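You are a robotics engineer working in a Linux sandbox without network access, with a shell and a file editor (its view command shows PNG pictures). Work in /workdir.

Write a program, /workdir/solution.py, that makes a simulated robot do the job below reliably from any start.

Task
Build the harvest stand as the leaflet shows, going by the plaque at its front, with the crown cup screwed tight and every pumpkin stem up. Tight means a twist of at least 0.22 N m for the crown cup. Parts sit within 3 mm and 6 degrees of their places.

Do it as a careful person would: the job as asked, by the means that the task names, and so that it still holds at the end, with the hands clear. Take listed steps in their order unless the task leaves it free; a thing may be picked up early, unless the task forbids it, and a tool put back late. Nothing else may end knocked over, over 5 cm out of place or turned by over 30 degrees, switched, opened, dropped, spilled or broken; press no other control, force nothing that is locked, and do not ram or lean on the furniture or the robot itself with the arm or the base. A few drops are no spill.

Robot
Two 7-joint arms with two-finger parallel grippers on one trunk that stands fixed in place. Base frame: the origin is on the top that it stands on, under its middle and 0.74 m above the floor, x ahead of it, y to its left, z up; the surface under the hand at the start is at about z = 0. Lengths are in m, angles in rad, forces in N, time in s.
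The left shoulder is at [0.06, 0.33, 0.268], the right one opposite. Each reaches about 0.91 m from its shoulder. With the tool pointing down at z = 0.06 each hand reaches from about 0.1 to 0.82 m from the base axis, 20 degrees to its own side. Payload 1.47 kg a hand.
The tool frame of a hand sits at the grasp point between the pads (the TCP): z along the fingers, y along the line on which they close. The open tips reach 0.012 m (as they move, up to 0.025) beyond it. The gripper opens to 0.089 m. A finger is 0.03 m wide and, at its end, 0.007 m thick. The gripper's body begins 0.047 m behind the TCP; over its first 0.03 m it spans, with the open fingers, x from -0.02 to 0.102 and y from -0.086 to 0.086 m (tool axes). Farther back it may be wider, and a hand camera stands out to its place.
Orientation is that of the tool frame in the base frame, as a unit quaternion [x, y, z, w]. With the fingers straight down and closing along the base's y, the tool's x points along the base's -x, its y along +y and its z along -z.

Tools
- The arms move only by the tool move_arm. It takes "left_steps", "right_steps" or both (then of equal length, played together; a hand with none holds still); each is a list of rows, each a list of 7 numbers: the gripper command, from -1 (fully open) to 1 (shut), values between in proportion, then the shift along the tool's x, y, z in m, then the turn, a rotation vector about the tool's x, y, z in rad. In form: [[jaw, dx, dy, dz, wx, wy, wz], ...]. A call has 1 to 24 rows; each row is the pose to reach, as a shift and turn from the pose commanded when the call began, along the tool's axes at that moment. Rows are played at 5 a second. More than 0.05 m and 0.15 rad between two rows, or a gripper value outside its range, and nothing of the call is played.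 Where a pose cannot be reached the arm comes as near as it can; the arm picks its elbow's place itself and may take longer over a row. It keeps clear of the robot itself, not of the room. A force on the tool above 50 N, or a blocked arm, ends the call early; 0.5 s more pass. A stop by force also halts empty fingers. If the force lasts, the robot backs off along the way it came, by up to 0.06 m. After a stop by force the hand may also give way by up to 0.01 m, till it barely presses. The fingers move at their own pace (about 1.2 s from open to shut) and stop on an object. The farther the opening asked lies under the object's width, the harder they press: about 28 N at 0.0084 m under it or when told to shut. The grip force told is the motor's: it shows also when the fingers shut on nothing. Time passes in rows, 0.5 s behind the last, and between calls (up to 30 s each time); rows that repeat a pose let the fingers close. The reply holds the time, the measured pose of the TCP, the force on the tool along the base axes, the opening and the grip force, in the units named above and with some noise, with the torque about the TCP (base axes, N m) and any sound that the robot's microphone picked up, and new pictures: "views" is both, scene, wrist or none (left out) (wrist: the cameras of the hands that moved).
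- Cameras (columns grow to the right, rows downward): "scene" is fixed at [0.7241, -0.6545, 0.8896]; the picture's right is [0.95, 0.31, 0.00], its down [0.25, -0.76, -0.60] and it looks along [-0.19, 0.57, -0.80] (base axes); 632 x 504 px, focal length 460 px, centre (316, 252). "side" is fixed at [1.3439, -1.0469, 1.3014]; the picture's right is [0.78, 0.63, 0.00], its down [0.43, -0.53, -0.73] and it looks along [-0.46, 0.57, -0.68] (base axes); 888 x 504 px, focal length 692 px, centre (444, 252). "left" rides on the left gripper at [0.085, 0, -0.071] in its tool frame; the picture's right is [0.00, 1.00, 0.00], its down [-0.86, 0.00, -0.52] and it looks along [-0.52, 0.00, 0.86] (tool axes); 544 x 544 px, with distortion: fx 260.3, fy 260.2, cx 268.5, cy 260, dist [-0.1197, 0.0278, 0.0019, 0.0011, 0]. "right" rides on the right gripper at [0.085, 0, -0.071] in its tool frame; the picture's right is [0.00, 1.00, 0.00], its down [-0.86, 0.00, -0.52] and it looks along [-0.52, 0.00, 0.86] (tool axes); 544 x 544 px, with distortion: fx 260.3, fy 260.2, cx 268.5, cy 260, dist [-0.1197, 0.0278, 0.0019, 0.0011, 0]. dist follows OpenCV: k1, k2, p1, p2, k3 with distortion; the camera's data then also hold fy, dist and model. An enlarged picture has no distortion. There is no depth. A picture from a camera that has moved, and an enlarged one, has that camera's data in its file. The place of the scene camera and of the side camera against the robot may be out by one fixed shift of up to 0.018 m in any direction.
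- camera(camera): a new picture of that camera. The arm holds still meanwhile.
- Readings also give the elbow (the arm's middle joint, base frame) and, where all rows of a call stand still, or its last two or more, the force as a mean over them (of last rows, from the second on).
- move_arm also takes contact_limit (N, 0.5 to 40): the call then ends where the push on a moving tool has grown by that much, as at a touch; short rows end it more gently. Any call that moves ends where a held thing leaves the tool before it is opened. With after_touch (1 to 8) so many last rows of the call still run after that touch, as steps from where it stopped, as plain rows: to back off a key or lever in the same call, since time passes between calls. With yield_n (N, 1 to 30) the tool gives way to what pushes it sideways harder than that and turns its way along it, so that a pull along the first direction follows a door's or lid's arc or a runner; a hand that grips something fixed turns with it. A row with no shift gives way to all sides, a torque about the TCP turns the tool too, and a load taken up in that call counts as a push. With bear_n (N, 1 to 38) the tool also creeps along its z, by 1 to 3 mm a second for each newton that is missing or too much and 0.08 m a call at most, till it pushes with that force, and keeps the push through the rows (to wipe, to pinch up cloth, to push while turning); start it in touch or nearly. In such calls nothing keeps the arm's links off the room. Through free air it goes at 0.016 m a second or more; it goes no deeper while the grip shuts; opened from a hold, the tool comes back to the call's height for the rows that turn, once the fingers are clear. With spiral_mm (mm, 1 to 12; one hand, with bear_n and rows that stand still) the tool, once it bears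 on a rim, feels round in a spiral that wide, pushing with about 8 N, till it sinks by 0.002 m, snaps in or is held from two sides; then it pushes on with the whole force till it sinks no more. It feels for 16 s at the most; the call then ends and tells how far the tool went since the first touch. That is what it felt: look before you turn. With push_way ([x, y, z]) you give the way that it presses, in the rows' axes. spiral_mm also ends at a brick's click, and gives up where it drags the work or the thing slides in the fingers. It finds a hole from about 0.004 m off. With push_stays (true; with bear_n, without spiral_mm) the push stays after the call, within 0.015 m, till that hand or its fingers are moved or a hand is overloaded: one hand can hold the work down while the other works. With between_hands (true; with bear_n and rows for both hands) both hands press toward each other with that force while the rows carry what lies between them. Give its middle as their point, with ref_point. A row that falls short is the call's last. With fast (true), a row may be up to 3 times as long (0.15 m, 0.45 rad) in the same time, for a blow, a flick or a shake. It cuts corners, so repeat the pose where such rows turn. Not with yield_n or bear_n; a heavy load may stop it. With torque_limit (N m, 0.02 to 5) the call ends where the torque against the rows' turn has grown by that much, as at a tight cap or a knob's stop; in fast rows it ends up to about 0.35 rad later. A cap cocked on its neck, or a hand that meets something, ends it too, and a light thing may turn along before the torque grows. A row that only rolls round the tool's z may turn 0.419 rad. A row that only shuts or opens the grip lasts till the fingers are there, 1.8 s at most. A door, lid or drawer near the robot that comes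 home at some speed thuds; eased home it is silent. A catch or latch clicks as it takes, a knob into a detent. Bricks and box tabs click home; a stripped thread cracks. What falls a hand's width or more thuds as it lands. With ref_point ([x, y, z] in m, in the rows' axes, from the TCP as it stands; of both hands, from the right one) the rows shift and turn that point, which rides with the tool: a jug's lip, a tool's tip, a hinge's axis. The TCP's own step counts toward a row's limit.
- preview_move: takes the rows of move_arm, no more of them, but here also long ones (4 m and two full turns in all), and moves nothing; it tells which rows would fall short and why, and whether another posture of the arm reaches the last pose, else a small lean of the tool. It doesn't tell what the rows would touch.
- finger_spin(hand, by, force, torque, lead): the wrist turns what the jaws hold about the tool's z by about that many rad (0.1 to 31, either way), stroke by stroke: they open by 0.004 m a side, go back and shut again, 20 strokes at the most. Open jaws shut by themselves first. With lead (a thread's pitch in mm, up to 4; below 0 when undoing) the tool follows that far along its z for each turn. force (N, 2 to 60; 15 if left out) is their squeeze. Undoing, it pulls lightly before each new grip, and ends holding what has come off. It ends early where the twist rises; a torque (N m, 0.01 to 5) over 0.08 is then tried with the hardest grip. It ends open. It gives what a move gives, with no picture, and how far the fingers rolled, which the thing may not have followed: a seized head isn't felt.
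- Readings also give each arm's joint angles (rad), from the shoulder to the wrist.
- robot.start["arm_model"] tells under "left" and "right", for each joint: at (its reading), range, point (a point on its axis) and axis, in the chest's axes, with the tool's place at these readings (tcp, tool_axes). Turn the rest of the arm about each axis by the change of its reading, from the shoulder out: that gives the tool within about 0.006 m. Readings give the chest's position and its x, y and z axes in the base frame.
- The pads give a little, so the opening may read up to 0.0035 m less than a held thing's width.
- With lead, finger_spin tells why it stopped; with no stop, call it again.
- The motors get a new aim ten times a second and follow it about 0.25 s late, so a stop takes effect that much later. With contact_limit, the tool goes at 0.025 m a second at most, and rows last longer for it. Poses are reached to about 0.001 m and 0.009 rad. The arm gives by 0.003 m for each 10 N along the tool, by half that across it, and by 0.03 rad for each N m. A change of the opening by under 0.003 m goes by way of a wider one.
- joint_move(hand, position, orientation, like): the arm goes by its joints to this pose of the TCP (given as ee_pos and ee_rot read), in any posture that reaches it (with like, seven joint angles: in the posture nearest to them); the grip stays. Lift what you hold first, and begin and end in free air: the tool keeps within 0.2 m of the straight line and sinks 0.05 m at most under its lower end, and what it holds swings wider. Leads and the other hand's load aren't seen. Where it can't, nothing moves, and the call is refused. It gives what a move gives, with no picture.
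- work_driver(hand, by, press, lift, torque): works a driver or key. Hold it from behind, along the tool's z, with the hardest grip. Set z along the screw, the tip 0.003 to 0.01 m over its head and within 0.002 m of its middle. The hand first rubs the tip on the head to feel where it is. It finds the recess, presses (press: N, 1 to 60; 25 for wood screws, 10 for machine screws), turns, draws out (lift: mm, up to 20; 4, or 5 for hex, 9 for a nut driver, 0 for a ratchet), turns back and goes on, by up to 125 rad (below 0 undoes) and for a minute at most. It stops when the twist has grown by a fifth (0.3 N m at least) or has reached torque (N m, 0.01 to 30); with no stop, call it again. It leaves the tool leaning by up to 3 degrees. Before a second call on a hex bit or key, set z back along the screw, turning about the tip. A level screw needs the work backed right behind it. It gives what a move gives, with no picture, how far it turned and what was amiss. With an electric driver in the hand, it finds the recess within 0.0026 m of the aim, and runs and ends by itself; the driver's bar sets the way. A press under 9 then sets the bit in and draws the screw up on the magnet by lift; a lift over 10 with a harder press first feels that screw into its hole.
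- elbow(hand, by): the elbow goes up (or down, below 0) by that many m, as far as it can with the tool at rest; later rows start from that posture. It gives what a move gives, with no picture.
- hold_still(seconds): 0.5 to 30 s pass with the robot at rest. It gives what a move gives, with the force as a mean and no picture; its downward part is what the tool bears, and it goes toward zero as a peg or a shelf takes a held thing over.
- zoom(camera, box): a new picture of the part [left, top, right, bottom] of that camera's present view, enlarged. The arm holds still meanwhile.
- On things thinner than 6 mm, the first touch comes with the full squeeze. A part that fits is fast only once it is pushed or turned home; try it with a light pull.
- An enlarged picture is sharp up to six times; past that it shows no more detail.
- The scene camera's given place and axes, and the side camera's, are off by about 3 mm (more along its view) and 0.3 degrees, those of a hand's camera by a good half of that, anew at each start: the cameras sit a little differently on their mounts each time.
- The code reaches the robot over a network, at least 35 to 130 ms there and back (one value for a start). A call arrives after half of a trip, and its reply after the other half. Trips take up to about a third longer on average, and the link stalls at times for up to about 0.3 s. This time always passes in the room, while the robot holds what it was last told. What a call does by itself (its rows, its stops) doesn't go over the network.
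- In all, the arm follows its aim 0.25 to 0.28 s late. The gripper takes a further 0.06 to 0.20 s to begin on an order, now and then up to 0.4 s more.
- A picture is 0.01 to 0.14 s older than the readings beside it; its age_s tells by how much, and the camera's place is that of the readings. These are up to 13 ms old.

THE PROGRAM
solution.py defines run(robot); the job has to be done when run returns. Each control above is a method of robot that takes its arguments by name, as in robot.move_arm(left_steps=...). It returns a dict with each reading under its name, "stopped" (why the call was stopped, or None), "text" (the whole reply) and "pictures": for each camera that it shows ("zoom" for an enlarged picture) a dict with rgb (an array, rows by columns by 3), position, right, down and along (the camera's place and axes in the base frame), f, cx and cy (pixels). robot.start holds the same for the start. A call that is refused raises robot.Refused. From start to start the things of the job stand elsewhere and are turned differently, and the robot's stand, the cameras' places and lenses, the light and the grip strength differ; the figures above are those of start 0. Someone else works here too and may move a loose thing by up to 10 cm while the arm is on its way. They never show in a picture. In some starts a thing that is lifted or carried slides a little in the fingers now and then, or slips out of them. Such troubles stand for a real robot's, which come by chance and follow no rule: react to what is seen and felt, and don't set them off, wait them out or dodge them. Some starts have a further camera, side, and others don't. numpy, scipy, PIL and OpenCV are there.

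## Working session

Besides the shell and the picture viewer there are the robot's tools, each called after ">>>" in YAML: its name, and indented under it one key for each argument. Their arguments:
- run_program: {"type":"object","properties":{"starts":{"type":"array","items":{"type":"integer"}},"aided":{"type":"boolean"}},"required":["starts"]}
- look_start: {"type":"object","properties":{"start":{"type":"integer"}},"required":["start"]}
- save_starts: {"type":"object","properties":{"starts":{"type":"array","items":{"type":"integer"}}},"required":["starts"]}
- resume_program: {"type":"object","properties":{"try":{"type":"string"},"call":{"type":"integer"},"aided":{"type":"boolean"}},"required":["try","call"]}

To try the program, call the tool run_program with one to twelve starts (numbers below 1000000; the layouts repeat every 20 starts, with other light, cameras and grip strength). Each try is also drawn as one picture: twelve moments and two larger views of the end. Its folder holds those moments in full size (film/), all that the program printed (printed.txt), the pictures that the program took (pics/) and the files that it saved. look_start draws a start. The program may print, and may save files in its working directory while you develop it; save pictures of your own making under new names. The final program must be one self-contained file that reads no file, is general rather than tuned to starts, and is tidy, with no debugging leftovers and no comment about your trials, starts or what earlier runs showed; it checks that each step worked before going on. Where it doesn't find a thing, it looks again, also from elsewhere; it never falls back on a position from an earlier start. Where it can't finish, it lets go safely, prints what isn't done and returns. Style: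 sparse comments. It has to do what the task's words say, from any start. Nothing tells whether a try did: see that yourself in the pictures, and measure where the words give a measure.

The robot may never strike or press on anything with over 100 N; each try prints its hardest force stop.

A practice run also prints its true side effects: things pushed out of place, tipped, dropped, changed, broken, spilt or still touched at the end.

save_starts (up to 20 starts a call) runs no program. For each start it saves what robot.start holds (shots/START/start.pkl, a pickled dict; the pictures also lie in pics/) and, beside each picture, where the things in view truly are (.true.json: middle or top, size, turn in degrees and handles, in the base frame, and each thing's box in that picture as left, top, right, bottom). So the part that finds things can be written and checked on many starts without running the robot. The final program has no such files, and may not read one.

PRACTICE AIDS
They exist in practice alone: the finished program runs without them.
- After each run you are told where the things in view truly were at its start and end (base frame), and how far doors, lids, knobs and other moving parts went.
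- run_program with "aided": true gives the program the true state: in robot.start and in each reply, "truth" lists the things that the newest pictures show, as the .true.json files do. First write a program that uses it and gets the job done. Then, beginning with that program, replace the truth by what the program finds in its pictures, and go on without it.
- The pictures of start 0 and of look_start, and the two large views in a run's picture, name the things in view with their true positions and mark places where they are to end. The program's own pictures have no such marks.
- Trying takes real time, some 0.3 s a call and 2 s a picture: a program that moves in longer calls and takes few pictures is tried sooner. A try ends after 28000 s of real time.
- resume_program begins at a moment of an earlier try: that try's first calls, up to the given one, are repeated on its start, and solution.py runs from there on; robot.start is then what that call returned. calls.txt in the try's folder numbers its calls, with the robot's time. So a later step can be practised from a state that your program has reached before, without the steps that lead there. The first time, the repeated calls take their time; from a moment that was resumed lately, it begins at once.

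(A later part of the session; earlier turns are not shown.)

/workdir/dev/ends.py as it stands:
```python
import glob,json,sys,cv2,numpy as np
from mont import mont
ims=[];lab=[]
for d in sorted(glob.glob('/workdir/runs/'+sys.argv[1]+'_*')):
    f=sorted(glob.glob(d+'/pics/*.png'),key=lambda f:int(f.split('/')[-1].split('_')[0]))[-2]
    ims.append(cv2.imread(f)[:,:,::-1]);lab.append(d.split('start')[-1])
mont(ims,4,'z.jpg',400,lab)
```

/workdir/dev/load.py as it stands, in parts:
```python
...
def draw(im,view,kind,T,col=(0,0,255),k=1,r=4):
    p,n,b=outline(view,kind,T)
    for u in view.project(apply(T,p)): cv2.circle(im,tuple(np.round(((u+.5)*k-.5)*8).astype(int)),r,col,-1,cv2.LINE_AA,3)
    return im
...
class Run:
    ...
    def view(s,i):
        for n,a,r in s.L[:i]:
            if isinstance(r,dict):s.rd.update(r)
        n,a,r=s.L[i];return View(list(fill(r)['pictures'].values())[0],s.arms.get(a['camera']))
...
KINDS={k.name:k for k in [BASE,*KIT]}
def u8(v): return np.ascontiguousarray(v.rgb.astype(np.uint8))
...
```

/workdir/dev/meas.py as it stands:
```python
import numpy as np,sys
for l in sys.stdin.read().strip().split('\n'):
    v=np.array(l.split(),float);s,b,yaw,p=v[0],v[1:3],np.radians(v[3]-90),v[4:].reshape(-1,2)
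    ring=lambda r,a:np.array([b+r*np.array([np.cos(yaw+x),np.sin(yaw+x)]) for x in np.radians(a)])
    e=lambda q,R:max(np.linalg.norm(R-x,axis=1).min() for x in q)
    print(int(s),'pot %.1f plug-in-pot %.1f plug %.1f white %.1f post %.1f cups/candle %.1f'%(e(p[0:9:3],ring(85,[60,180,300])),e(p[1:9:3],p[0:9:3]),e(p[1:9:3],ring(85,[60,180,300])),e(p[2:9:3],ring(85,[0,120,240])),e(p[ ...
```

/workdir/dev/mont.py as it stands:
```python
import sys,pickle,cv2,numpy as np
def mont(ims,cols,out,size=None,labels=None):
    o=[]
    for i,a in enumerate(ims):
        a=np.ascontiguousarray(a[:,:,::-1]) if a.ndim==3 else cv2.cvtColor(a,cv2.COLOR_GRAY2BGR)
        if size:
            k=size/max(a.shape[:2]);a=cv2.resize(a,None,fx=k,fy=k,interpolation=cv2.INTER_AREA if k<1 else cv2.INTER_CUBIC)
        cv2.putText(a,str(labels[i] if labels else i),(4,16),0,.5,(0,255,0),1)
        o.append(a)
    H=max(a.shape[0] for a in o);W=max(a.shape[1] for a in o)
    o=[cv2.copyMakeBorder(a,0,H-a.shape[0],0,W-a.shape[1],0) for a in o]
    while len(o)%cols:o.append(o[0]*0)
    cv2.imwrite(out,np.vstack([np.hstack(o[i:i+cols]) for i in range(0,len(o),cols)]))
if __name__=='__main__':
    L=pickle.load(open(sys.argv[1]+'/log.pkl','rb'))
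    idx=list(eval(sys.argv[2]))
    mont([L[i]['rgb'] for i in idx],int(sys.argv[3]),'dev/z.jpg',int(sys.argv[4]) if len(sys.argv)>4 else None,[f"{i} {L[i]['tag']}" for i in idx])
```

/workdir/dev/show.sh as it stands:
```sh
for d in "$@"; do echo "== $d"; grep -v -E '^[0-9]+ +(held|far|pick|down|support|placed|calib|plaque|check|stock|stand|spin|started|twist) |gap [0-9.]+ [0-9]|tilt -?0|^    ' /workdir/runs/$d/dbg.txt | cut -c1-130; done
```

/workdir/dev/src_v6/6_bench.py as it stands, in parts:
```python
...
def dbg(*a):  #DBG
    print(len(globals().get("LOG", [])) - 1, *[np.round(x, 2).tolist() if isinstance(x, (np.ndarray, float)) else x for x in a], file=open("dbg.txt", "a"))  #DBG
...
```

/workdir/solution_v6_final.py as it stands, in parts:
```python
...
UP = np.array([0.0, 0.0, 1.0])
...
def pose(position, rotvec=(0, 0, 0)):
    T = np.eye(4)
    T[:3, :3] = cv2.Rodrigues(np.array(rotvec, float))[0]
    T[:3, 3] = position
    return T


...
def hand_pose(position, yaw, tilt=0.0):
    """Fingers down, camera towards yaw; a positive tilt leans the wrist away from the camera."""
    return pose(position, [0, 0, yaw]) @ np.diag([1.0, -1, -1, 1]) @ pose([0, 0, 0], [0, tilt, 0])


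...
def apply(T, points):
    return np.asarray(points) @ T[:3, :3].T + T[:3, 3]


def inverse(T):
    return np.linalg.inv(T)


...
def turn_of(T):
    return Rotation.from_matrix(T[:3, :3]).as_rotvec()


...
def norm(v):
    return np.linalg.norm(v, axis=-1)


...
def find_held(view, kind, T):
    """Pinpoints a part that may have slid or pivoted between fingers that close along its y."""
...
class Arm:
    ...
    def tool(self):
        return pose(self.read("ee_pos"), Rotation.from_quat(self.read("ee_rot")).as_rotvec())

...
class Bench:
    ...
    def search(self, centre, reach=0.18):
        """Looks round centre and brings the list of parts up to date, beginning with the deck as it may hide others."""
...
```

>>> run_program:
  starts: [100,101,102,103,104,105,106,107,108,117]

```text
start 100: the program ran to its end; ended at 971 s after 596 calls; force stops 0; side effects: none; picture: runs/039_start100/film.png
truly, at the start (base frame, m): stand base middle [0.475, -0.045, 0.103], turned 90.0 degrees; thumb pot middle [0.586, -0.462, 0.031], turned 94.0 degrees; thyme plug middle [0.497, -0.467, 0.049], turned 94.0 degrees; baby pumpkin middle [0.397, -0.474, 0.029], turned 94.0 degrees; thumb pot middle [0.58, -0.367, 0.031], turned 94.0 degrees; thyme plug middle [0.491, -0.372, 0.049], turned 94.0 degrees; baby pumpkin middle [0.391, -0.379, 0.029], turned 134.0 degrees; thumb pot middle [0.574, -0.272, 0.031], turned 94.0 degrees; thyme plug middle [0.485, -0.278, 0.049], turned 94.0 degrees; baby pumpkin middle [0.385, -0.284, 0.029], turned 174.0 degrees; long spacer middle [0.347, 0.382, 0.056], turned 90.0 degrees; short spacer middle [0.417, 0.382, 0.033], turned 90.0 degrees; round deck middle [0.404, 0.242, 0.02], turned 90.0 degrees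; candle cup middle [0.522, 0.157, 0.019], turned 90.0 degrees; beeswax candle middle [0.522, 0.305, 0.031], turned 90.0 degrees; candle cup middle [0.522, 0.232, 0.019], turned 90.0 degrees
truly, at the end (base frame, m): stand base middle [0.475, -0.045, 0.103], turned 90.0 degrees; thumb pot middle [0.517, -0.118, 0.047], turned 84.0 degrees; thyme plug middle [0.519, -0.117, 0.07], turned 83.0 degrees; baby pumpkin middle [0.433, -0.118, 0.045], turned 64.0 degrees; thumb pot middle [0.39, -0.045, 0.047], turned 153.0 degrees; thyme plug middle [0.39, -0.045, 0.07], turned 164.0 degrees; baby pumpkin middle [0.433, 0.027, 0.045], turned -138.0 degrees; thumb pot middle [0.518, 0.029, 0.047], turned 84.0 degrees; thyme plug middle [0.518, 0.03, 0.07], turned 83.0 degrees; baby pumpkin middle [0.56, -0.044, 0.045], turned -136.0 degrees; long spacer middle [0.475, -0.045, 0.071], turned -180.0 degrees; short spacer middle [0.475, -0.045, 0.168], turned 90.0 degrees; round deck middle [0.475, -0.045, 0.131], turned 180.0 degrees; candle cup middle [0.476, 0.01, 0.138], turned 70.0 degrees; beeswax candle middle [0.476, 0.01, 0.154], turned 70.0 degrees; candle cup middle [0.475, -0.099, 0.138], turned 61.0 degrees
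All parts are on the stand, and the crown cup bore 0.33 N m.
The loose parts sit within 1.6 mm of their places.
real 1392 cpu 69

start 101: the program ran to its end; ended at 1096 s after 698 calls; force stops 0; side effects: none; picture: runs/039_start101/film.png
truly, at the start (base frame, m): stand base middle [0.458, -0.035, 0.103], turned 136.0 degrees; thumb pot middle [0.827, -0.271, 0.031], turned 134.0 degrees; thyme plug middle [0.763, -0.332, 0.049], turned 134.0 degrees; baby pumpkin middle [0.691, -0.402, 0.029], turned 134.0 degrees; thumb pot middle [0.761, -0.202, 0.031], turned 134.0 degrees; thyme plug middle [0.697, -0.264, 0.049], turned 134.0 degrees; baby pumpkin middle [0.625, -0.334, 0.029], turned 174.0 degrees; thumb pot middle [0.695, -0.134, 0.031], turned 134.0 degrees; thyme plug middle [0.631, -0.195, 0.049], turned 134.0 degrees; baby pumpkin middle [0.559, -0.265, 0.029], turned -146.0 degrees; long spacer middle [0.06, 0.152, 0.056], turned 135.0 degrees; short spacer middle [0.11, 0.202, 0.033], turned 135.0 degrees; round deck middle [0.199, 0.093, 0.02], turned 135.0 degrees; candle cup middle [0.343, 0.117, 0.019], turned 135.0 degrees; beeswax candle middle [0.238, 0.221, 0.031], turned 135.0 degrees; candle cup middle [0.29, 0.17, 0.019], turned 135.0 degrees
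truly, at the end (base frame, m): stand base middle [0.458, -0.035, 0.103], turned 136.0 degrees; thumb pot middle [0.541, -0.055, 0.047], turned -170.0 degrees; thyme plug middle [0.54, -0.055, 0.07], turned -130.0 degrees; baby pumpkin middle [0.481, -0.117, 0.045], turned 179.0 degrees; thumb pot middle [0.399, -0.097, 0.047], turned -9.0 degrees; thyme plug middle [0.399, -0.095, 0.07], turned -159.0 degrees; baby pumpkin middle [0.377, -0.016, 0.045], turned -94.0 degrees; thumb pot middle [0.435, 0.047, 0.047], turned 110.0 degrees; thyme plug middle [0.434, 0.048, 0.07], turned -169.0 degrees; baby pumpkin middle [0.517, 0.026, 0.045], turned -100.0 degrees; long spacer middle [0.458, -0.036, 0.071], turned -44.0 degrees; short spacer middle [0.458, -0.036, 0.168], turned 46.0 degrees; round deck middle [0.458, -0.035, 0.131], turned 45.0 degrees; candle cup middle [0.419, 0.004, 0.138], turned 123.0 degrees; beeswax candle middle [0.419, 0.004, 0.154], turned 110.0 degrees; candle cup middle [0.495, -0.073, 0.138], turned 90.0 degrees
the candle cup is not where it was; trying again
All parts are on the stand, and the crown cup bore 0.45 N m.
The loose parts sit within 2.1 mm of their places.
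real 1552 cpu 84

start 102: the program ran to its end; ended at 930 s after 571 calls; force stops 0; side effects: none; picture: runs/039_start102/film.png
truly, at the start (base frame, m): stand base middle [0.487, -0.04, 0.103], turned 90.0 degrees; thumb pot middle [0.594, -0.448, 0.031], turned 95.0 degrees; thyme plug middle [0.505, -0.456, 0.049], turned 95.0 degrees; baby pumpkin middle [0.405, -0.465, 0.029], turned 95.0 degrees; thumb pot middle [0.585, -0.354, 0.031], turned 95.0 degrees; thyme plug middle [0.496, -0.361, 0.049], turned 95.0 degrees; baby pumpkin middle [0.396, -0.371, 0.029], turned 135.0 degrees; thumb pot middle [0.577, -0.259, 0.031], turned 95.0 degrees; thyme plug middle [0.488, -0.267, 0.049], turned 95.0 degrees; baby pumpkin middle [0.388, -0.276, 0.029], turned 175.0 degrees; long spacer middle [0.346, 0.364, 0.056], turned 90.0 degrees; short spacer middle [0.416, 0.364, 0.033], turned 90.0 degrees; round deck middle [0.403, 0.224, 0.02], turned 90.0 degrees; candle cup middle [0.521, 0.139, 0.019], turned 90.0 degrees; beeswax candle middle [0.521, 0.287, 0.031], turned 90.0 degrees; candle cup middle [0.521, 0.214, 0.019], turned 90.0 degrees
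truly, at the end (base frame, m): stand base middle [0.487, -0.04, 0.103], turned 90.0 degrees; thumb pot middle [0.53, -0.114, 0.047], turned 86.0 degrees; thyme plug middle [0.531, -0.115, 0.07], turned 48.0 degrees; baby pumpkin middle [0.445, -0.115, 0.045], turned 6.0 degrees; thumb pot middle [0.402, -0.042, 0.047], turned 155.0 degrees; thyme plug middle [0.4, -0.041, 0.07], turned 173.0 degrees; baby pumpkin middle [0.444, 0.033, 0.045], turned -145.0 degrees; thumb pot middle [0.528, 0.032, 0.047], turned 86.0 degrees; thyme plug middle [0.529, 0.034, 0.07], turned 145.0 degrees; baby pumpkin middle [0.572, -0.038, 0.045], turned 86.0 degrees; long spacer middle [0.487, -0.041, 0.071], turned -180.0 degrees; short spacer middle [0.487, -0.041, 0.168], turned 90.0 degrees; round deck middle [0.487, -0.041, 0.131], turned -180.0 degrees; candle cup middle [0.486, 0.014, 0.138], turned 69.0 degrees; beeswax candle middle [0.487, 0.014, 0.154], turned 70.0 degrees; candle cup middle [0.488, -0.095, 0.138], turned 51.0 degrees
All parts are on the stand, and the crown cup bore 0.36 N m.
The loose parts sit within 1.8 mm of their places.
real 1360 cpu 72

start 103: the program ran to its end; ended at 1102 s after 694 calls; force stops 0; side effects: none; picture: runs/039_start103/film.png
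truly, at the start (base frame, m): stand base middle [0.507, -0.046, 0.103], turned 89.0 degrees; thumb pot middle [0.604, -0.439, 0.031], turned 93.0 degrees; thyme plug middle [0.515, -0.444, 0.049], turned 93.0 degrees; baby pumpkin middle [0.414, -0.45, 0.029], turned 93.0 degrees; thumb pot middle [0.599, -0.345, 0.031], turned 93.0 degrees; thyme plug middle [0.509, -0.349, 0.049], turned 93.0 degrees; baby pumpkin middle [0.409, -0.355, 0.029], turned 133.0 degrees; thumb pot middle [0.593, -0.25, 0.031], turned 93.0 degrees; thyme plug middle [0.504, -0.254, 0.049], turned 93.0 degrees; baby pumpkin middle [0.404, -0.26, 0.029], turned 173.0 degrees; long spacer middle [0.354, 0.368, 0.056], turned 90.0 degrees; short spacer middle [0.424, 0.367, 0.033], turned 90.0 degrees; round deck middle [0.411, 0.227, 0.02], turned 90.0 degrees; candle cup middle [0.528, 0.142, 0.019], turned 90.0 degrees; beeswax candle middle [0.529, 0.29, 0.031], turned 90.0 degrees; candle cup middle [0.529, 0.217, 0.019], turned 90.0 degrees
truly, at the end (base frame, m): stand base middle [0.504, -0.047, 0.103], turned 86.0 degrees; thumb pot middle [0.542, -0.123, 0.047], turned 80.0 degrees; thyme plug middle [0.541, -0.124, 0.07], turned 81.0 degrees; baby pumpkin middle [0.457, -0.117, 0.045], turned -9.0 degrees; thumb pot middle [0.42, -0.041, 0.047], turned 149.0 degrees; thyme plug middle [0.421, -0.04, 0.07], turned 160.0 degrees; baby pumpkin middle [0.468, 0.029, 0.045], turned -141.0 degrees; thumb pot middle [0.552, 0.023, 0.047], turned 80.0 degrees; thyme plug middle [0.552, 0.022, 0.07], turned 68.0 degrees; baby pumpkin middle [0.587, -0.052, 0.045], turned 76.0 degrees; long spacer middle [0.504, -0.046, 0.071], turned 176.0 degrees; short spacer middle [0.505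, -0.047, 0.168], turned 86.0 degrees; round deck middle [0.504, -0.047, 0.131], turned 175.0 degrees; candle cup middle [0.509, 0.007, 0.138], turned 61.0 degrees; beeswax candle middle [0.509, 0.006, 0.154], turned 65.0 degrees; candle cup middle [0.5, -0.1, 0.138], turned 47.0 degrees
the white pumpkin is not where it was; trying again
All parts are on the stand, and the crown cup bore 0.32 N m.
The loose parts sit within 1.8 mm of their places.
real 1495 cpu 81

start 104: the program ran to its end; ended at 975 s after 598 calls; force stops 0; side effects: none; picture: runs/039_start104/film.png
truly, at the start (base frame, m): stand base middle [0.482, -0.047, 0.103], turned 91.0 degrees; thumb pot middle [0.582, -0.43, 0.031], turned 92.0 degrees; thyme plug middle [0.493, -0.433, 0.049], turned 92.0 degrees; baby pumpkin middle [0.393, -0.437, 0.029], turned 92.0 degrees; thumb pot middle [0.579, -0.335, 0.031], turned 92.0 degrees; thyme plug middle [0.49, -0.338, 0.049], turned 92.0 degrees; baby pumpkin middle [0.389, -0.342, 0.029], turned 132.0 degrees; thumb pot middle [0.575, -0.24, 0.031], turned 92.0 degrees; thyme plug middle [0.486, -0.243, 0.049], turned 92.0 degrees; baby pumpkin middle [0.386, -0.247, 0.029], turned 172.0 degrees; long spacer middle [0.368, 0.377, 0.056], turned 86.0 degrees; short spacer middle [0.438, 0.372, 0.033], turned 86.0 degrees; round deck middle [0.414, 0.233, 0.02], turned 86.0 degrees; candle cup middle [0.526, 0.14, 0.019], turned 86.0 degrees; beeswax candle middle [0.537, 0.287, 0.031], turned 86.0 degrees; candle cup middle [0.531, 0.215, 0.019], turned 86.0 degrees
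truly, at the end (base frame, m): stand base middle [0.482, -0.047, 0.103], turned 91.0 degrees; thumb pot middle [0.525, -0.119, 0.047], turned 83.0 degrees; thyme plug middle [0.527, -0.119, 0.07], turned 84.0 degrees; baby pumpkin middle [0.44, -0.12, 0.045], turned -7.0 degrees; thumb pot middle [0.396, -0.049, 0.047], turned 133.0 degrees; thyme plug middle [0.397, -0.048, 0.07], turned 164.0 degrees; baby pumpkin middle [0.441, 0.026, 0.045], turned -138.0 degrees; thumb pot middle [0.523, 0.027, 0.047], turned 83.0 degrees; thyme plug middle [0.524, 0.027, 0.07], turned 71.0 degrees; baby pumpkin middle [0.567, -0.045, 0.045], turned 154.0 degrees; long spacer middle [0.482, -0.047, 0.071], turned -179.0 degrees; short spacer middle [0.482, -0.047, 0.168], turned 91.0 degrees; round deck middle [0.482, -0.047, 0.131], turned -179.0 degrees; candle cup middle [0.481, 0.009, 0.138], turned 65.0 degrees; beeswax candle middle [0.481, 0.009, 0.154], turned 65.0 degrees; candle cup middle [0.484, -0.1, 0.138], turned 57.0 degrees
All parts are on the stand, and the crown cup bore 0.29 N m.
The loose parts sit within 2.3 mm of their places.
real 1405 cpu 69

start 105: the program ran to its end; ended at 1032 s after 624 calls; force stops 0; side effects: none; picture: runs/039_start105/film.png
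truly, at the start (base frame, m): stand base middle [0.49, -0.045, 0.103], turned 88.0 degrees; thumb pot middle [0.593, -0.436, 0.031], turned 92.0 degrees; thyme plug middle [0.504, -0.439, 0.049], turned 92.0 degrees; baby pumpkin middle [0.403, -0.442, 0.029], turned 92.0 degrees; thumb pot middle [0.59, -0.341, 0.031], turned 92.0 degrees; thyme plug middle [0.501, -0.344, 0.049], turned 92.0 degrees; baby pumpkin middle [0.401, -0.347, 0.029], turned 132.0 degrees; thumb pot middle [0.588, -0.246, 0.031], turned 92.0 degrees; thyme plug middle [0.499, -0.249, 0.049], turned 92.0 degrees; baby pumpkin middle [0.398, -0.251, 0.029], turned 172.0 degrees; long spacer middle [0.351, 0.363, 0.056], turned 93.0 degrees; short spacer middle [0.421, 0.366, 0.033], turned 93.0 degrees; round deck middle [0.414, 0.225, 0.02], turned 93.0 degrees; candle cup middle [0.536, 0.146, 0.019], turned 93.0 degrees; beeswax candle middle [0.529, 0.293, 0.031], turned 93.0 degrees; candle cup middle [0.533, 0.221, 0.019], turned 93.0 degrees
truly, at the end (base frame, m): stand base middle [0.489, -0.045, 0.103], turned 87.0 degrees; thumb pot middle [0.528, -0.119, 0.047], turned 80.0 degrees; thyme plug middle [0.529, -0.118, 0.07], turned 83.0 degrees; baby pumpkin middle [0.444, -0.116, 0.045], turned -41.0 degrees; thumb pot middle [0.404, -0.041, 0.047], turned 133.0 degrees; thyme plug middle [0.404, -0.04, 0.07], turned 172.0 degrees; baby pumpkin middle [0.45, 0.031, 0.045], turned -61.0 degrees; thumb pot middle [0.535, 0.026, 0.047], turned 82.0 degrees; thyme plug middle [0.536, 0.026, 0.07], turned 69.0 degrees; baby pumpkin middle [0.574, -0.048, 0.045], turned -121.0 degrees; long spacer middle [0.49, -0.045, 0.071], turned 177.0 degrees; short spacer middle [0.489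, -0.044, 0.168], turned 88.0 degrees; round deck middle [0.49, -0.044, 0.131], turned 178.0 degrees; candle cup middle [0.493, 0.009, 0.138], turned 61.0 degrees; beeswax candle middle [0.493, 0.01, 0.154], turned 41.0 degrees; candle cup middle [0.488, -0.098, 0.138], turned 52.0 degrees
All parts are on the stand, and the crown cup bore 0.28 N m.
The loose parts sit within 1.7 mm of their places.
real 1449 cpu 68

start 106: the program ran to its end; ended at 1022 s after 639 calls; force stops 0; side effects: none; picture: runs/039_start106/film.png
truly, at the start (base frame, m): stand base middle [0.503, -0.048, 0.103], turned 88.0 degrees; thumb pot middle [0.588, -0.482, 0.031], turned 87.0 degrees; thyme plug middle [0.499, -0.476, 0.049], turned 87.0 degrees; baby pumpkin middle [0.398, -0.471, 0.029], turned 87.0 degrees; thumb pot middle [0.593, -0.387, 0.031], turned 87.0 degrees; thyme plug middle [0.504, -0.381, 0.049], turned 87.0 degrees; baby pumpkin middle [0.404, -0.376, 0.029], turned 127.0 degrees; thumb pot middle [0.599, -0.292, 0.031], turned 87.0 degrees; thyme plug middle [0.51, -0.286, 0.049], turned 87.0 degrees; baby pumpkin middle [0.41, -0.28, 0.029], turned 167.0 degrees; long spacer middle [0.346, 0.379, 0.056], turned 91.0 degrees; short spacer middle [0.416, 0.381, 0.033], turned 91.0 degrees; round deck middle [0.406, 0.24, 0.02], turned 91.0 degrees; candle cup middle [0.526, 0.158, 0.019], turned 91.0 degrees; beeswax candle middle [0.522, 0.306, 0.031], turned 91.0 degrees; candle cup middle [0.524, 0.233, 0.019], turned 91.0 degrees
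truly, at the end (base frame, m): stand base middle [0.503, -0.047, 0.103], turned 88.0 degrees; thumb pot middle [0.542, -0.123, 0.047], turned 84.0 degrees; thyme plug middle [0.543, -0.123, 0.07], turned 49.0 degrees; baby pumpkin middle [0.457, -0.118, 0.045], turned -15.0 degrees; thumb pot middle [0.418, -0.045, 0.047], turned 154.0 degrees; thyme plug middle [0.418, -0.044, 0.07], turned 167.0 degrees; baby pumpkin middle [0.462, 0.027, 0.045], turned -146.0 degrees; thumb pot middle [0.547, 0.025, 0.047], turned 94.0 degrees; thyme plug middle [0.548, 0.025, 0.07], turned 71.0 degrees; baby pumpkin middle [0.588, -0.05, 0.045], turned -5.0 degrees; long spacer middle [0.503, -0.047, 0.071], turned 178.0 degrees; short spacer middle [0.503, -0.048, 0.168], turned 89.0 degrees; round deck middle [0.503, -0.047, 0.131], turned 178.0 degrees; candle cup middle [0.505, 0.008, 0.138], turned 69.0 degrees; beeswax candle middle [0.505, 0.008, 0.154], turned 40.0 degrees; candle cup middle [0.501, -0.1, 0.138], turned 52.0 degrees
the thumb pot is not where it was; trying again
All parts are on the stand, and the crown cup bore 0.33 N m.
The loose parts sit within 1.5 mm of their places.
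real 1389 cpu 75

start 107: the program ran to its end; ended at 956 s after 612 calls; force stops 0; side effects: none; picture: runs/039_start107/film.png
truly, at the start (base frame, m): stand base middle [0.453, -0.045, 0.103], turned 95.0 degrees; thumb pot middle [0.595, -0.444, 0.031], turned 93.0 degrees; thyme plug middle [0.506, -0.449, 0.049], turned 93.0 degrees; baby pumpkin middle [0.406, -0.454, 0.029], turned 93.0 degrees; thumb pot middle [0.59, -0.35, 0.031], turned 93.0 degrees; thyme plug middle [0.501, -0.354, 0.049], turned 93.0 degrees; baby pumpkin middle [0.401, -0.359, 0.029], turned 133.0 degrees; thumb pot middle [0.585, -0.255, 0.031], turned 93.0 degrees; thyme plug middle [0.496, -0.259, 0.049], turned 93.0 degrees; baby pumpkin middle [0.396, -0.264, 0.029], turned 173.0 degrees; long spacer middle [0.35, 0.365, 0.056], turned 90.0 degrees; short spacer middle [0.42, 0.365, 0.033], turned 90.0 degrees; round deck middle [0.407, 0.225, 0.02], turned 90.0 degrees; candle cup middle [0.525, 0.14, 0.019], turned 90.0 degrees; beeswax candle middle [0.525, 0.288, 0.031], turned 90.0 degrees; candle cup middle [0.525, 0.215, 0.019], turned 90.0 degrees
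truly, at the end (base frame, m): stand base middle [0.453, -0.045, 0.103], turned 95.0 degrees; thumb pot middle [0.5, -0.114, 0.047], turned 89.0 degrees; thyme plug middle [0.502, -0.114, 0.07], turned 92.0 degrees; baby pumpkin middle [0.417, -0.12, 0.045], turned -2.0 degrees; thumb pot middle [0.367, -0.051, 0.047], turned 156.0 degrees; thyme plug middle [0.366, -0.05, 0.07], turned 168.0 degrees; baby pumpkin middle [0.404, 0.025, 0.045], turned -52.0 degrees; thumb pot middle [0.489, 0.032, 0.047], turned 25.0 degrees; thyme plug middle [0.489, 0.032, 0.07], turned 79.0 degrees; baby pumpkin middle [0.538, -0.038, 0.045], turned 148.0 degrees; long spacer middle [0.452, -0.044, 0.071], turned 94.0 degrees; short spacer middle [0.453, -0.044, 0.168], turned 95.0 degrees; round deck middle [0.453, -0.044, 0.131], turned 95.0 degrees; candle cup middle [0.448, 0.01, 0.138], turned 71.0 degrees; beeswax candle middle [0.448, 0.011, 0.154], turned 74.0 degrees; candle cup middle [0.457, -0.098, 0.138], turned 56.0 degrees
the thumb pot is not where it was; trying again
All parts are on the stand, and the crown cup bore 0.35 N m.
The loose parts sit within 1.2 mm of their places.
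real 1340 cpu 77

start 108: the program ran to its end; ended at 1199 s after 713 calls; force stops 0; side effects: none; picture: runs/039_start108/film.png
truly, at the start (base frame, m): stand base middle [0.457, -0.042, 0.103], turned 91.0 degrees; thumb pot middle [0.598, -0.457, 0.031], turned 94.0 degrees; thyme plug middle [0.509, -0.463, 0.049], turned 94.0 degrees; baby pumpkin middle [0.409, -0.47, 0.029], turned 94.0 degrees; thumb pot middle [0.592, -0.362, 0.031], turned 94.0 degrees; thyme plug middle [0.503, -0.368, 0.049], turned 94.0 degrees; baby pumpkin middle [0.402, -0.375, 0.029], turned 134.0 degrees; thumb pot middle [0.585, -0.268, 0.031], turned 94.0 degrees; thyme plug middle [0.496, -0.273, 0.049], turned 94.0 degrees; baby pumpkin middle [0.396, -0.28, 0.029], turned 174.0 degrees; long spacer middle [0.347, 0.383, 0.056], turned 91.0 degrees; short spacer middle [0.417, 0.384, 0.033], turned 91.0 degrees; round deck middle [0.405, 0.244, 0.02], turned 91.0 degrees; candle cup middle [0.524, 0.16, 0.019], turned 91.0 degrees; beeswax candle middle [0.523, 0.308, 0.031], turned 91.0 degrees; candle cup middle [0.523, 0.235, 0.019], turned 91.0 degrees
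truly, at the end (base frame, m): stand base middle [0.457, -0.042, 0.103], turned 91.0 degrees; thumb pot middle [0.5, -0.115, 0.047], turned 85.0 degrees; thyme plug middle [0.5, -0.114, 0.07], turned 93.0 degrees; baby pumpkin middle [0.415, -0.115, 0.045], turned 65.0 degrees; thumb pot middle [0.371, -0.043, 0.047], turned 154.0 degrees; thyme plug middle [0.37, -0.041, 0.07], turned 170.0 degrees; baby pumpkin middle [0.413, 0.031, 0.045], turned -51.0 degrees; thumb pot middle [0.498, 0.032, 0.047], turned -163.0 degrees; thyme plug middle [0.499, 0.034, 0.07], turned 113.0 degrees; baby pumpkin middle [0.542, -0.041, 0.045], turned 134.0 degrees; long spacer middle [0.458, -0.042, 0.071], turned 90.0 degrees; short spacer middle [0.457, -0.042, 0.168], turned 91.0 degrees; round deck middle [0.457, -0.042, 0.131], turned 91.0 degrees; candle cup middle [0.456, 0.013, 0.138], turned 70.0 degrees; beeswax candle middle [0.455, 0.013, 0.154], turned 71.0 degrees; candle cup middle [0.457, -0.096, 0.138], turned 61.0 degrees
the right hand is empty; trying again
the left hand was stopped: stopped in row 1 (left hand): the force on the tool changed by as much as was asked; the commanded pose now lies on the row's line, as far along as the tool got; trying again
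All parts are on the stand, and the crown cup bore 0.27 N m.
The loose parts sit within 1.7 mm of their places.
real 1617 cpu 119

start 117: the program ran to its end; ended at 1010 s after 650 calls; force stops 0; side effects: none; picture: runs/039_start117/film.png
truly, at the start (base frame, m): stand base middle [0.437, -0.045, 0.103], turned 136.0 degrees; thumb pot middle [0.796, -0.233, 0.031], turned 139.0 degrees; thyme plug middle [0.737, -0.3, 0.049], turned 139.0 degrees; baby pumpkin middle [0.671, -0.377, 0.029], turned 139.0 degrees; thumb pot middle [0.724, -0.171, 0.031], turned 139.0 degrees; thyme plug middle [0.665, -0.238, 0.049], turned 139.0 degrees; baby pumpkin middle [0.6, -0.314, 0.029], turned 179.0 degrees; thumb pot middle [0.652, -0.109, 0.031], turned 139.0 degrees; thyme plug middle [0.593, -0.176, 0.049], turned 139.0 degrees; baby pumpkin middle [0.528, -0.252, 0.029], turned -141.0 degrees; long spacer middle [0.06, 0.152, 0.056], turned 135.0 degrees; short spacer middle [0.11, 0.202, 0.033], turned 135.0 degrees; round deck middle [0.199, 0.093, 0.02], turned 135.0 degrees; candle cup middle [0.343, 0.117, 0.019], turned 135.0 degrees; beeswax candle middle [0.238, 0.221, 0.031], turned 135.0 degrees; candle cup middle [0.29, 0.17, 0.019], turned 135.0 degrees
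truly, at the end (base frame, m): stand base middle [0.437, -0.045, 0.103], turned 136.0 degrees; thumb pot middle [0.519, -0.065, 0.047], turned -175.0 degrees; thyme plug middle [0.518, -0.065, 0.07], turned -159.0 degrees; baby pumpkin middle [0.462, -0.126, 0.045], turned 135.0 degrees; thumb pot middle [0.378, -0.106, 0.047], turned 105.0 degrees; thyme plug middle [0.379, -0.106, 0.07], turned 147.0 degrees; baby pumpkin middle [0.355, -0.024, 0.045], turned -35.0 degrees; thumb pot middle [0.414, 0.036, 0.047], turned -174.0 degrees; thyme plug middle [0.415, 0.037, 0.07], turned -164.0 degrees; baby pumpkin middle [0.496, 0.017, 0.045], turned -94.0 degrees; long spacer middle [0.437, -0.044, 0.071], turned -44.0 degrees; short spacer middle [0.437, -0.044, 0.168], turned -134.0 degrees; round deck middle [0.437, -0.044, 0.131], turned -134.0 degrees; candle cup middle [0.398, -0.008, 0.138], turned 111.0 degrees; beeswax candle middle [0.398, -0.008, 0.154], turned 111.0 degrees; candle cup middle [0.476, -0.083, 0.138], turned 92.0 degrees
the orange pumpkin is not where it was; trying again
All parts are on the stand, and the crown cup bore 0.28 N m.
The loose parts sit within 1.5 mm of their places.
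real 1386 cpu 81
```

```bash
cd /workdir/dev; python3 meas.py <<'E'
100 475 -45 90 517 -118 519 -117 433 -118 390 -45 390 -45 433 27 518 29 518 30 560 -44 475 -45 475 -45 475 -45 476 10 476 10 475 -99
101 458 -35 136 541 -55 540 -55 481 -117 399 -97 399 -95 377 -16 435 47 434 48 517 26 458 -36 458 -36 458 -35 419 4 419 4 495 -73
102 487 -40 90 530 -114 531 -115 445 -115 402 -42 400 -41 444 33 528 32 529 34 572 -38 487 -41 487 -41 487 -41 486 14 487 14 488 -95
103 504 -47 86 542 -123 541 -124 457 -117 420 -41 421 -40 468 29 552 23 552 22 587 -52 504 -46 505 -47 504 -47 509 7 509 6 500 -100
104 482 -47 91 525 -119 527 -119 440 -120 396 -49 397 -48 441 26 523 27 524 27 567 -45 482 -47 482 -47 482 -47 481 9 481 9 484 -100
105 489 -45 87 528 -119 529 -118 444 -116 404 -41 404 -40 450 31 535 26 536 26 574 -48 490 -45 489 -44 490 -44 493 9 493 10 488 -98
106 503 -47 88 542 -123 543 -123 457 -118 418 -45 418 -44 462 27 547 25 548 25 588 -50 503 -47 503 -48 503 -47 505 8 505 8 501 -100
107 453 -45 95 500 -114 502 -114 417 -120 367 -51 366 -50 404 25 489 32 489 32 538 -38 452 -44 453 -44 453 -44 448 10 448 11 457 -98
108 457 -42 91 500 -115 500 -114 415 -115 371 -43 370 -41 413 31 498 32 499 34 542 -41 458 -42 457 -42 457 -42 456 13 455 13 457 -96
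117 437 -45 136 519 -65 518 -65 462 -126 378 -106 379 -106 355 -24 414 36 415 37 496 17 437 -44 437 -44 437 -44 398 -8 398 -8 476 -83
E
sh show.sh 039_start108 039_start103; grep -h -E 'support.*stand base|spin|twist' ../runs/039_start103/dbg.txt | cut -c1-110; grep -c -E 'AGAIN|SQUARE|spiral' ../runs/039_*/dbg.txt | cut -d_ -f2 | tr '\n' ' '; python3 ends.py 039
```

```text
100 pot 0.8 plug-in-pot 2.2 plug 2.2 white 1.7 post 0.0 cups/candle 1.1
101 pot 0.9 plug-in-pot 2.0 plug 1.4 white 2.1 post 1.0 cups/candle 2.2
102 pot 2.2 plug-in-pot 2.2 plug 2.2 white 2.0 post 1.0 cups/candle 1.1
103 pot 0.8 plug-in-pot 1.4 plug 2.1 white 2.0 post 1.0 cups/candle 1.8
104 pot 1.2 plug-in-pot 2.0 plug 1.5 white 2.8 post 0.0 cups/candle 1.8
105 pot 1.8 plug-in-pot 1.4 plug 3.1 white 1.5 post 1.4 cups/candle 2.3
106 pot 1.3 plug-in-pot 1.0 plug 1.0 white 1.5 post 1.0 cups/candle 1.5
107 pot 1.9 plug-in-pot 2.0 plug 3.3 white 2.0 post 1.4 cups/candle 1.7
108 pot 1.1 plug-in-pot 2.2 plug 3.2 white 1.6 post 1.0 cups/candle 1.2
117 pot 0.8 plug-in-pot 1.4 plug 1.6 white 1.7 post 1.0 cups/candle 0.9
== 039_start108
68 missing []
79 TROUBLE the right hand is empty
88    glimpse thumb pot [590.55, -103.82, 22.5] 0.91
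88    glimpse thumb pot [278.05, 74.18, 38.0] 0.49
88    glimpse thumb pot [420.05, -115.82, 30.0] 0.4
97    examined thumb pot [590.55, -103.82, 22.0] 0.0 0.95
330 TROUBLE the left hand was stopped: stopped in row 1 (left hand): the force on the tool changed by as much as was asked; the co
340    set down [395.37, -279.72, 8.0] [240.0, 47.89] [-2.53, -0.63, 12.27] [-0.7, 0.1, 0.3]
358    examined long spacer [389.28, -289.38, 54.69] 0.0 0.87
394    spiral [-0.51, 0.36, 0.57] stopped in row 3 (left hand): it sank and bears again, or is held from two sides; the commanded 
== 039_start103
70 missing []
221 TROUBLE the white pumpkin is not where it was
237    examined white pumpkin [460.46, -271.09, 27.4] 6.03 0.56
333    spiral [0.69, -0.14, 85.9] None
335    spiral [0.39, -0.44, 0.0] None
83    support [0.07, -0.04] 0.11 0.89 308 stand base 0.11
112    support [-0.08, 0.35] -0.07 0.78 596 stand base -0.07
136    support [-0.16, 0.04] -0.21 0.9 183 stand base -0.21
250    support [-0.2, -0.15] -0.02 0.59 99 stand base -0.02
273    support [0.25, -0.52] 0.05 0.94 94 stand base 0.05
297    support [-0.04, 0.61] 0.23 0.88 100 stand base 0.23
324    support [0.3, -0.26] -0.29 0.86 74 stand base -0.29
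367    support [0.02, -0.04] 0.05 0.87 56 stand base 0.05
593    support [-0.07, 0.13] 0.04 0.88 108 stand base 0.04
620    support [-0.23, -0.64] 0.0 1.0 13 stand base 0.0
629    spin None 14.99 [0.11, 0.54, 5.3]
631    spin None 14.99 [0.61, -0.03, 2.6]
633    spin the twist at the wrist rose to the torque asked for 10.16 [-2.76, -2.0, 2.2]
636    twist [0.0, 0.0, 0.43, 0.32] 16.6
start100/dbg.txt:1 start101/dbg.txt:1 start102/dbg.txt:0 start103/dbg.txt:2 start104/dbg.txt:0 start105/dbg.txt:1 start106/dbg.txt:1 start107/dbg.txt:1 start108/dbg.txt:1 start117/dbg.txt:0 
```

View /workdir/dev/z.jpg

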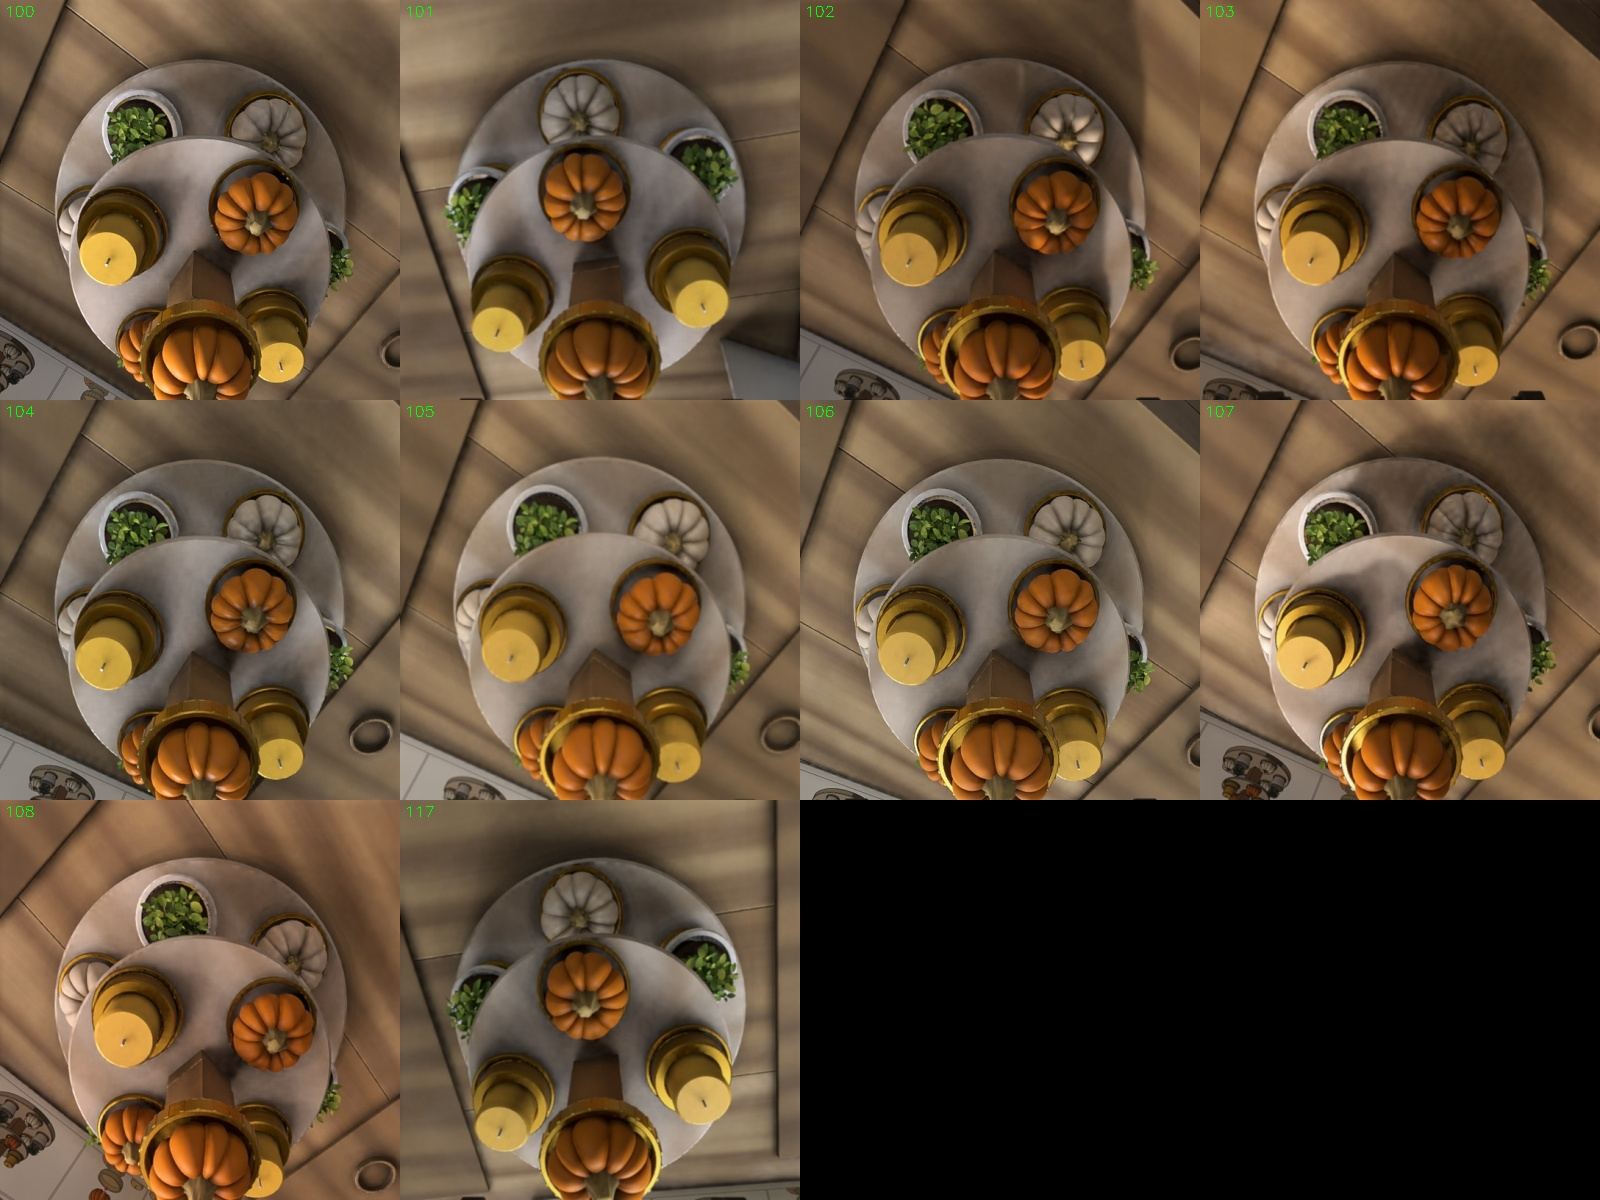

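```bash
cd /workdir/dev; cat > plugs.py <<'E'
import glob,re,sys,pickle,numpy as np
for f in sorted(glob.glob(f'/workdir/runs/{sys.argv[1]}_start*/dbg.txt')):
    S=pickle.load(open(f[:-7]+'state.pkl','rb'))['parts'];B=np.linalg.inv(S[0][1])
    def err(n):
        o=[]
        for k,T in S:
            if k==n:
                p=(B@T)[:2,3];a=np.round(np.arctan2(p[1],p[0])/(np.pi/3))*np.pi/3;o.append(round(1000*float(np.linalg.norm(p-.085*np.array([np.cos(a),np.sin(a)]))),1))
        return o
    o=[];cur=None
    for l in open(f):
        m=re.match(r'\d+ (\w[\w ]+?) (left|right) tilt (\S+) \[(\S+), (\S+)\]',l)
        if m: cur=m[1]=='thyme plug';yaw=np.radians(float(m[5]));h=np.zeros(3);tilt=m[3]
        if not cur: continue
        v=[np.array(eval(x)) for x in re.findall(r'\[[^]]*\]',l)]
        if '  held [' in l:h+=v[0]
        if '  down [' in l:dn=v[0][2]
        if 'check thyme' in l:
            c,s=np.cos(yaw),np.sin(yaw);e=np.array([[c,s],[-s,c]])@v[0];o.append('h%.1f,%.1f dn%.0f e%.1f,%.1f'%(h[0],h[2],dn,*e));cur=None
    print(f.split('/')[-2][9:],'plug',err('thyme plug'),'white',err('white pumpkin'),' | '.join(o))
E
python3 plugs.py 039; python3 plugs.py 028; grep -h -A12 '"thyme plug"' ../shots/0/pics/000_scene.true.json | tr -d ' \n' | cut -c1-300
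```

```text
100 plug [1.5, 1.2, 2.1] white [1.6, 0.9, 1.3] h-2.3,-1.4 dn11 e-0.5,0.9 | h-0.5,0.0 dn14 e3.2,1.0 | h-0.3,0.0 dn11 e1.4,1.4
101 plug [1.7, 0.3, 1.4] white [0.3, 2.1, 0.2] h-2.4,-1.9 dn10 e-0.3,-0.4 | h-0.4,0.0 dn11 e1.0,-0.9 | h-3.9,-1.6 dn13 e1.9,1.3
102 plug [0.5, 1.6, 2.2] white [0.4, 0.7, 1.8] h-1.9,-1.6 dn11 e0.7,0.7 | h-2.6,-3.1 dn8 e-0.6,0.8 | h0.3,0.0 dn13 e-0.3,-0.3
103 plug [2.5, 1.7, 1.6] white [1.6, 0.9, 1.8] h-0.4,0.0 dn10 e2.9,1.0 | h-2.2,-1.8 dn11 e1.1,-0.5 | h-3.6,-2.4 dn11 e-1.0,-1.1
104 plug [0.6, 0.6, 1.5] white [1.5, 2.0, 1.0] h-0.4,0.0 dn11 e0.4,-0.3 | h-0.5,0.0 dn13 e0.4,-0.4 | h-2.1,-1.3 dn11 e1.1,1.0
105 plug [0.3, 0.9, 2.9] white [1.0, 1.7, 0.4] h-1.3,-0.0 dn12 e2.7,1.5 | h-0.6,0.0 dn14 e-0.7,0.1 | h0.1,0.0 dn12 e-0.1,1.4
106 plug [0.7, 0.4, 2.7] white [0.8, 1.2, 1.5] h-1.7,-1.9 dn11 e2.2,-1.9 | h0.9,0.0 dn11 e-0.4,0.1 | h-1.6,-1.9 dn10 e2.7,-1.7
107 plug [1.1, 0.8, 1.6] white [0.3, 0.7, 1.2] h0.8,0.0 dn12 e2.4,1.4 | h-1.8,-1.3 dn12 e-0.1,0.5 | h-1.2,-0.9 dn13 e1.1,0.7
108 plug [1.0, 1.4, 0.5] white [0.5, 1.1, 0.8] h-0.0,0.0 dn13 e6.8,0.4 | h-1.7,-1.8 dn9 e0.4,1.2 | h-0.4,0.0 dn12 e2.8,1.4
117 plug [1.3, 1.0, 1.9] white [1.2, 0.5, 1.2] h-1.9,-1.7 dn11 e0.8,-1.1 | h-0.5,0.0 dn12 e-0.1,-1.3 | h-0.7,0.0 dn15 e-0.7,0.8
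31 plug [2.6, 1.8, 1.5] white [0.2, 1.8, 0.8] h0.1,0.0 dn6 e0.0,-1.7 | h0.2,0.0 dn8 e1.6,1.1 | h0.6,0.0 dn5 e-0.4,1.7
40 plug [1.2, 0.8, 0.8] white [0.6, 1.1, 0.6] h-0.8,0.0 dn5 e0.1,-0.6 | h-1.2,-0.0 dn7 e0.1,0.3 | h-0.8,0.0 dn6 e-0.1,0.3
41 plug [1.7, 0.4, 0.7] white [1.7, 1.4, 1.6] h-1.9,-1.6 dn4 e0.8,-0.2 | h0.5,0.0 dn6 e1.7,-0.6 | h0.3,0.0 dn9 e-0.3,-1.3
42 plug [0.8, 1.7, 0.2] white [0.9, 1.2, 1.2] h-0.0,0.0 dn7 e-0.3,-0.9 | h-0.4,0.0 dn6 e-0.1,1.4 | h-0.3,0.0 dn6 e0.8,0.4
43 plug [1.6, 1.1, 2.7] white [0.2, 1.5, 0.1] h-0.2,0.0 dn6 e-0.2,-1.5 | h-0.5,0.0 dn6 e1.2,0.4 | h-1.3,0.0 dn6 e3.1,1.4
44 plug [0.4, 1.4, 3.3] white [0.3, 0.2, 0.7] h-0.9,0.0 dn5 e0.6,1.1 | h-0.6,0.0 dn5 e-0.2,-0.6 | h-0.8,0.0 dn8 e-1.6,0.2
45 plug [1.0, 0.8, 1.4] white [0.8, 0.9, 1.1] h-0.8,-0.0 dn6 e0.6,-1.5 | h-0.4,0.0 dn6 e-0.2,-0.6 | h-0.7,0.0 dn6 e0.9,0.3
46 plug [0.3, 0.8, 0.8] white [1.5, 0.6, 2.6] h-0.7,0.0 dn6 e3.1,1.1 | h-0.6,0.0 dn5 e0.7,0.1 | h-0.7,0.0 dn8 e-0.6,-1.5
47 plug [1.3, 1.3, 2.0] white [1.5, 0.8, 0.8] h-0.6,0.0 dn6 e0.4,-1.5 | h-0.8,0.0 dn4 e0.4,-1.3 | h-0.6,0.0 dn6 e0.3,-0.6
59 plug [0.3, 0.6, 1.7] white [0.7, 0.9, 1.7] h-0.9,0.0 dn5 e3.1,0.7 | h-0.8,0.0 dn5 e0.7,0.0 | h-0.9,0.0 dn4 e0.3,1.9
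{"time_s":0.0,"things":[{"name":"standbase","centre":[0.475,-0.045,0.103],"size":[0.238,0.238,0.206],"yaw":90.0,"tilt":0,"foot_top_z":[0.0,0.206],"box":[242,199,344,302]},{"name":"thumbpot","centre":[0.586,-0.462,0.031],"size":[0.052,0.052,0.046],"yaw":94.0,"tilt":0,"foot_top_z":[0.008,0.054],"box":
```

```bash
cd /workdir/dev; cat > plugpic.py <<'E'
from load import *
import re
ims=[];lab=[]
for d in sys.argv[1:]:
    R=Run(d);cur=None
    for l in open(f'/workdir/runs/{d}/dbg.txt'):
        m=re.match(r'\d+ (\w[\w ]+?) (left|right) tilt (\S+)',l);w=l.split()
        if m: cur=(KINDS[m[1]],m[2],float(m[3])) if 'plug' in m[1] else None;n=0;continue
        if not cur or not w[0].isdigit(): continue
        i=int(w[0]);k,h,t=cur
        if w[1]=='pick': foot=np.array(eval(re.search(r'\[.*?\]',l)[0]))/1000;pi=i
        elif w[1]=='gap':
            r=R.L[i][2];tool=pose(r[h+'_ee_pos'],Rotation.from_quat(r[h+'_ee_rot']).as_rotvec())
            ih0=ih=pose(apply(inverse(tool),foot)*[1,0,1],-turn_of(hand_pose(UP,0.,t)))
        elif w[1]=='held':
            v=R.view(i);T,s=find_held(v,k,v.tool@ih);ih=inverse(v.tool)@T;n+=1
            if n==2:
                im=draw(draw(u8(v),v,k,v.tool@ih0,(255,0,0),r=10),v,k,T,(0,255,255),r=10);ims.append(im);lab.append(str(np.round((inverse(ih0)@ih)[:3,3]*1000,1)))
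mont(ims,3,'/workdir/dev/z.jpg',520,lab)
E
python3 plugpic.py 039_start103
```

```text
(no output)
```

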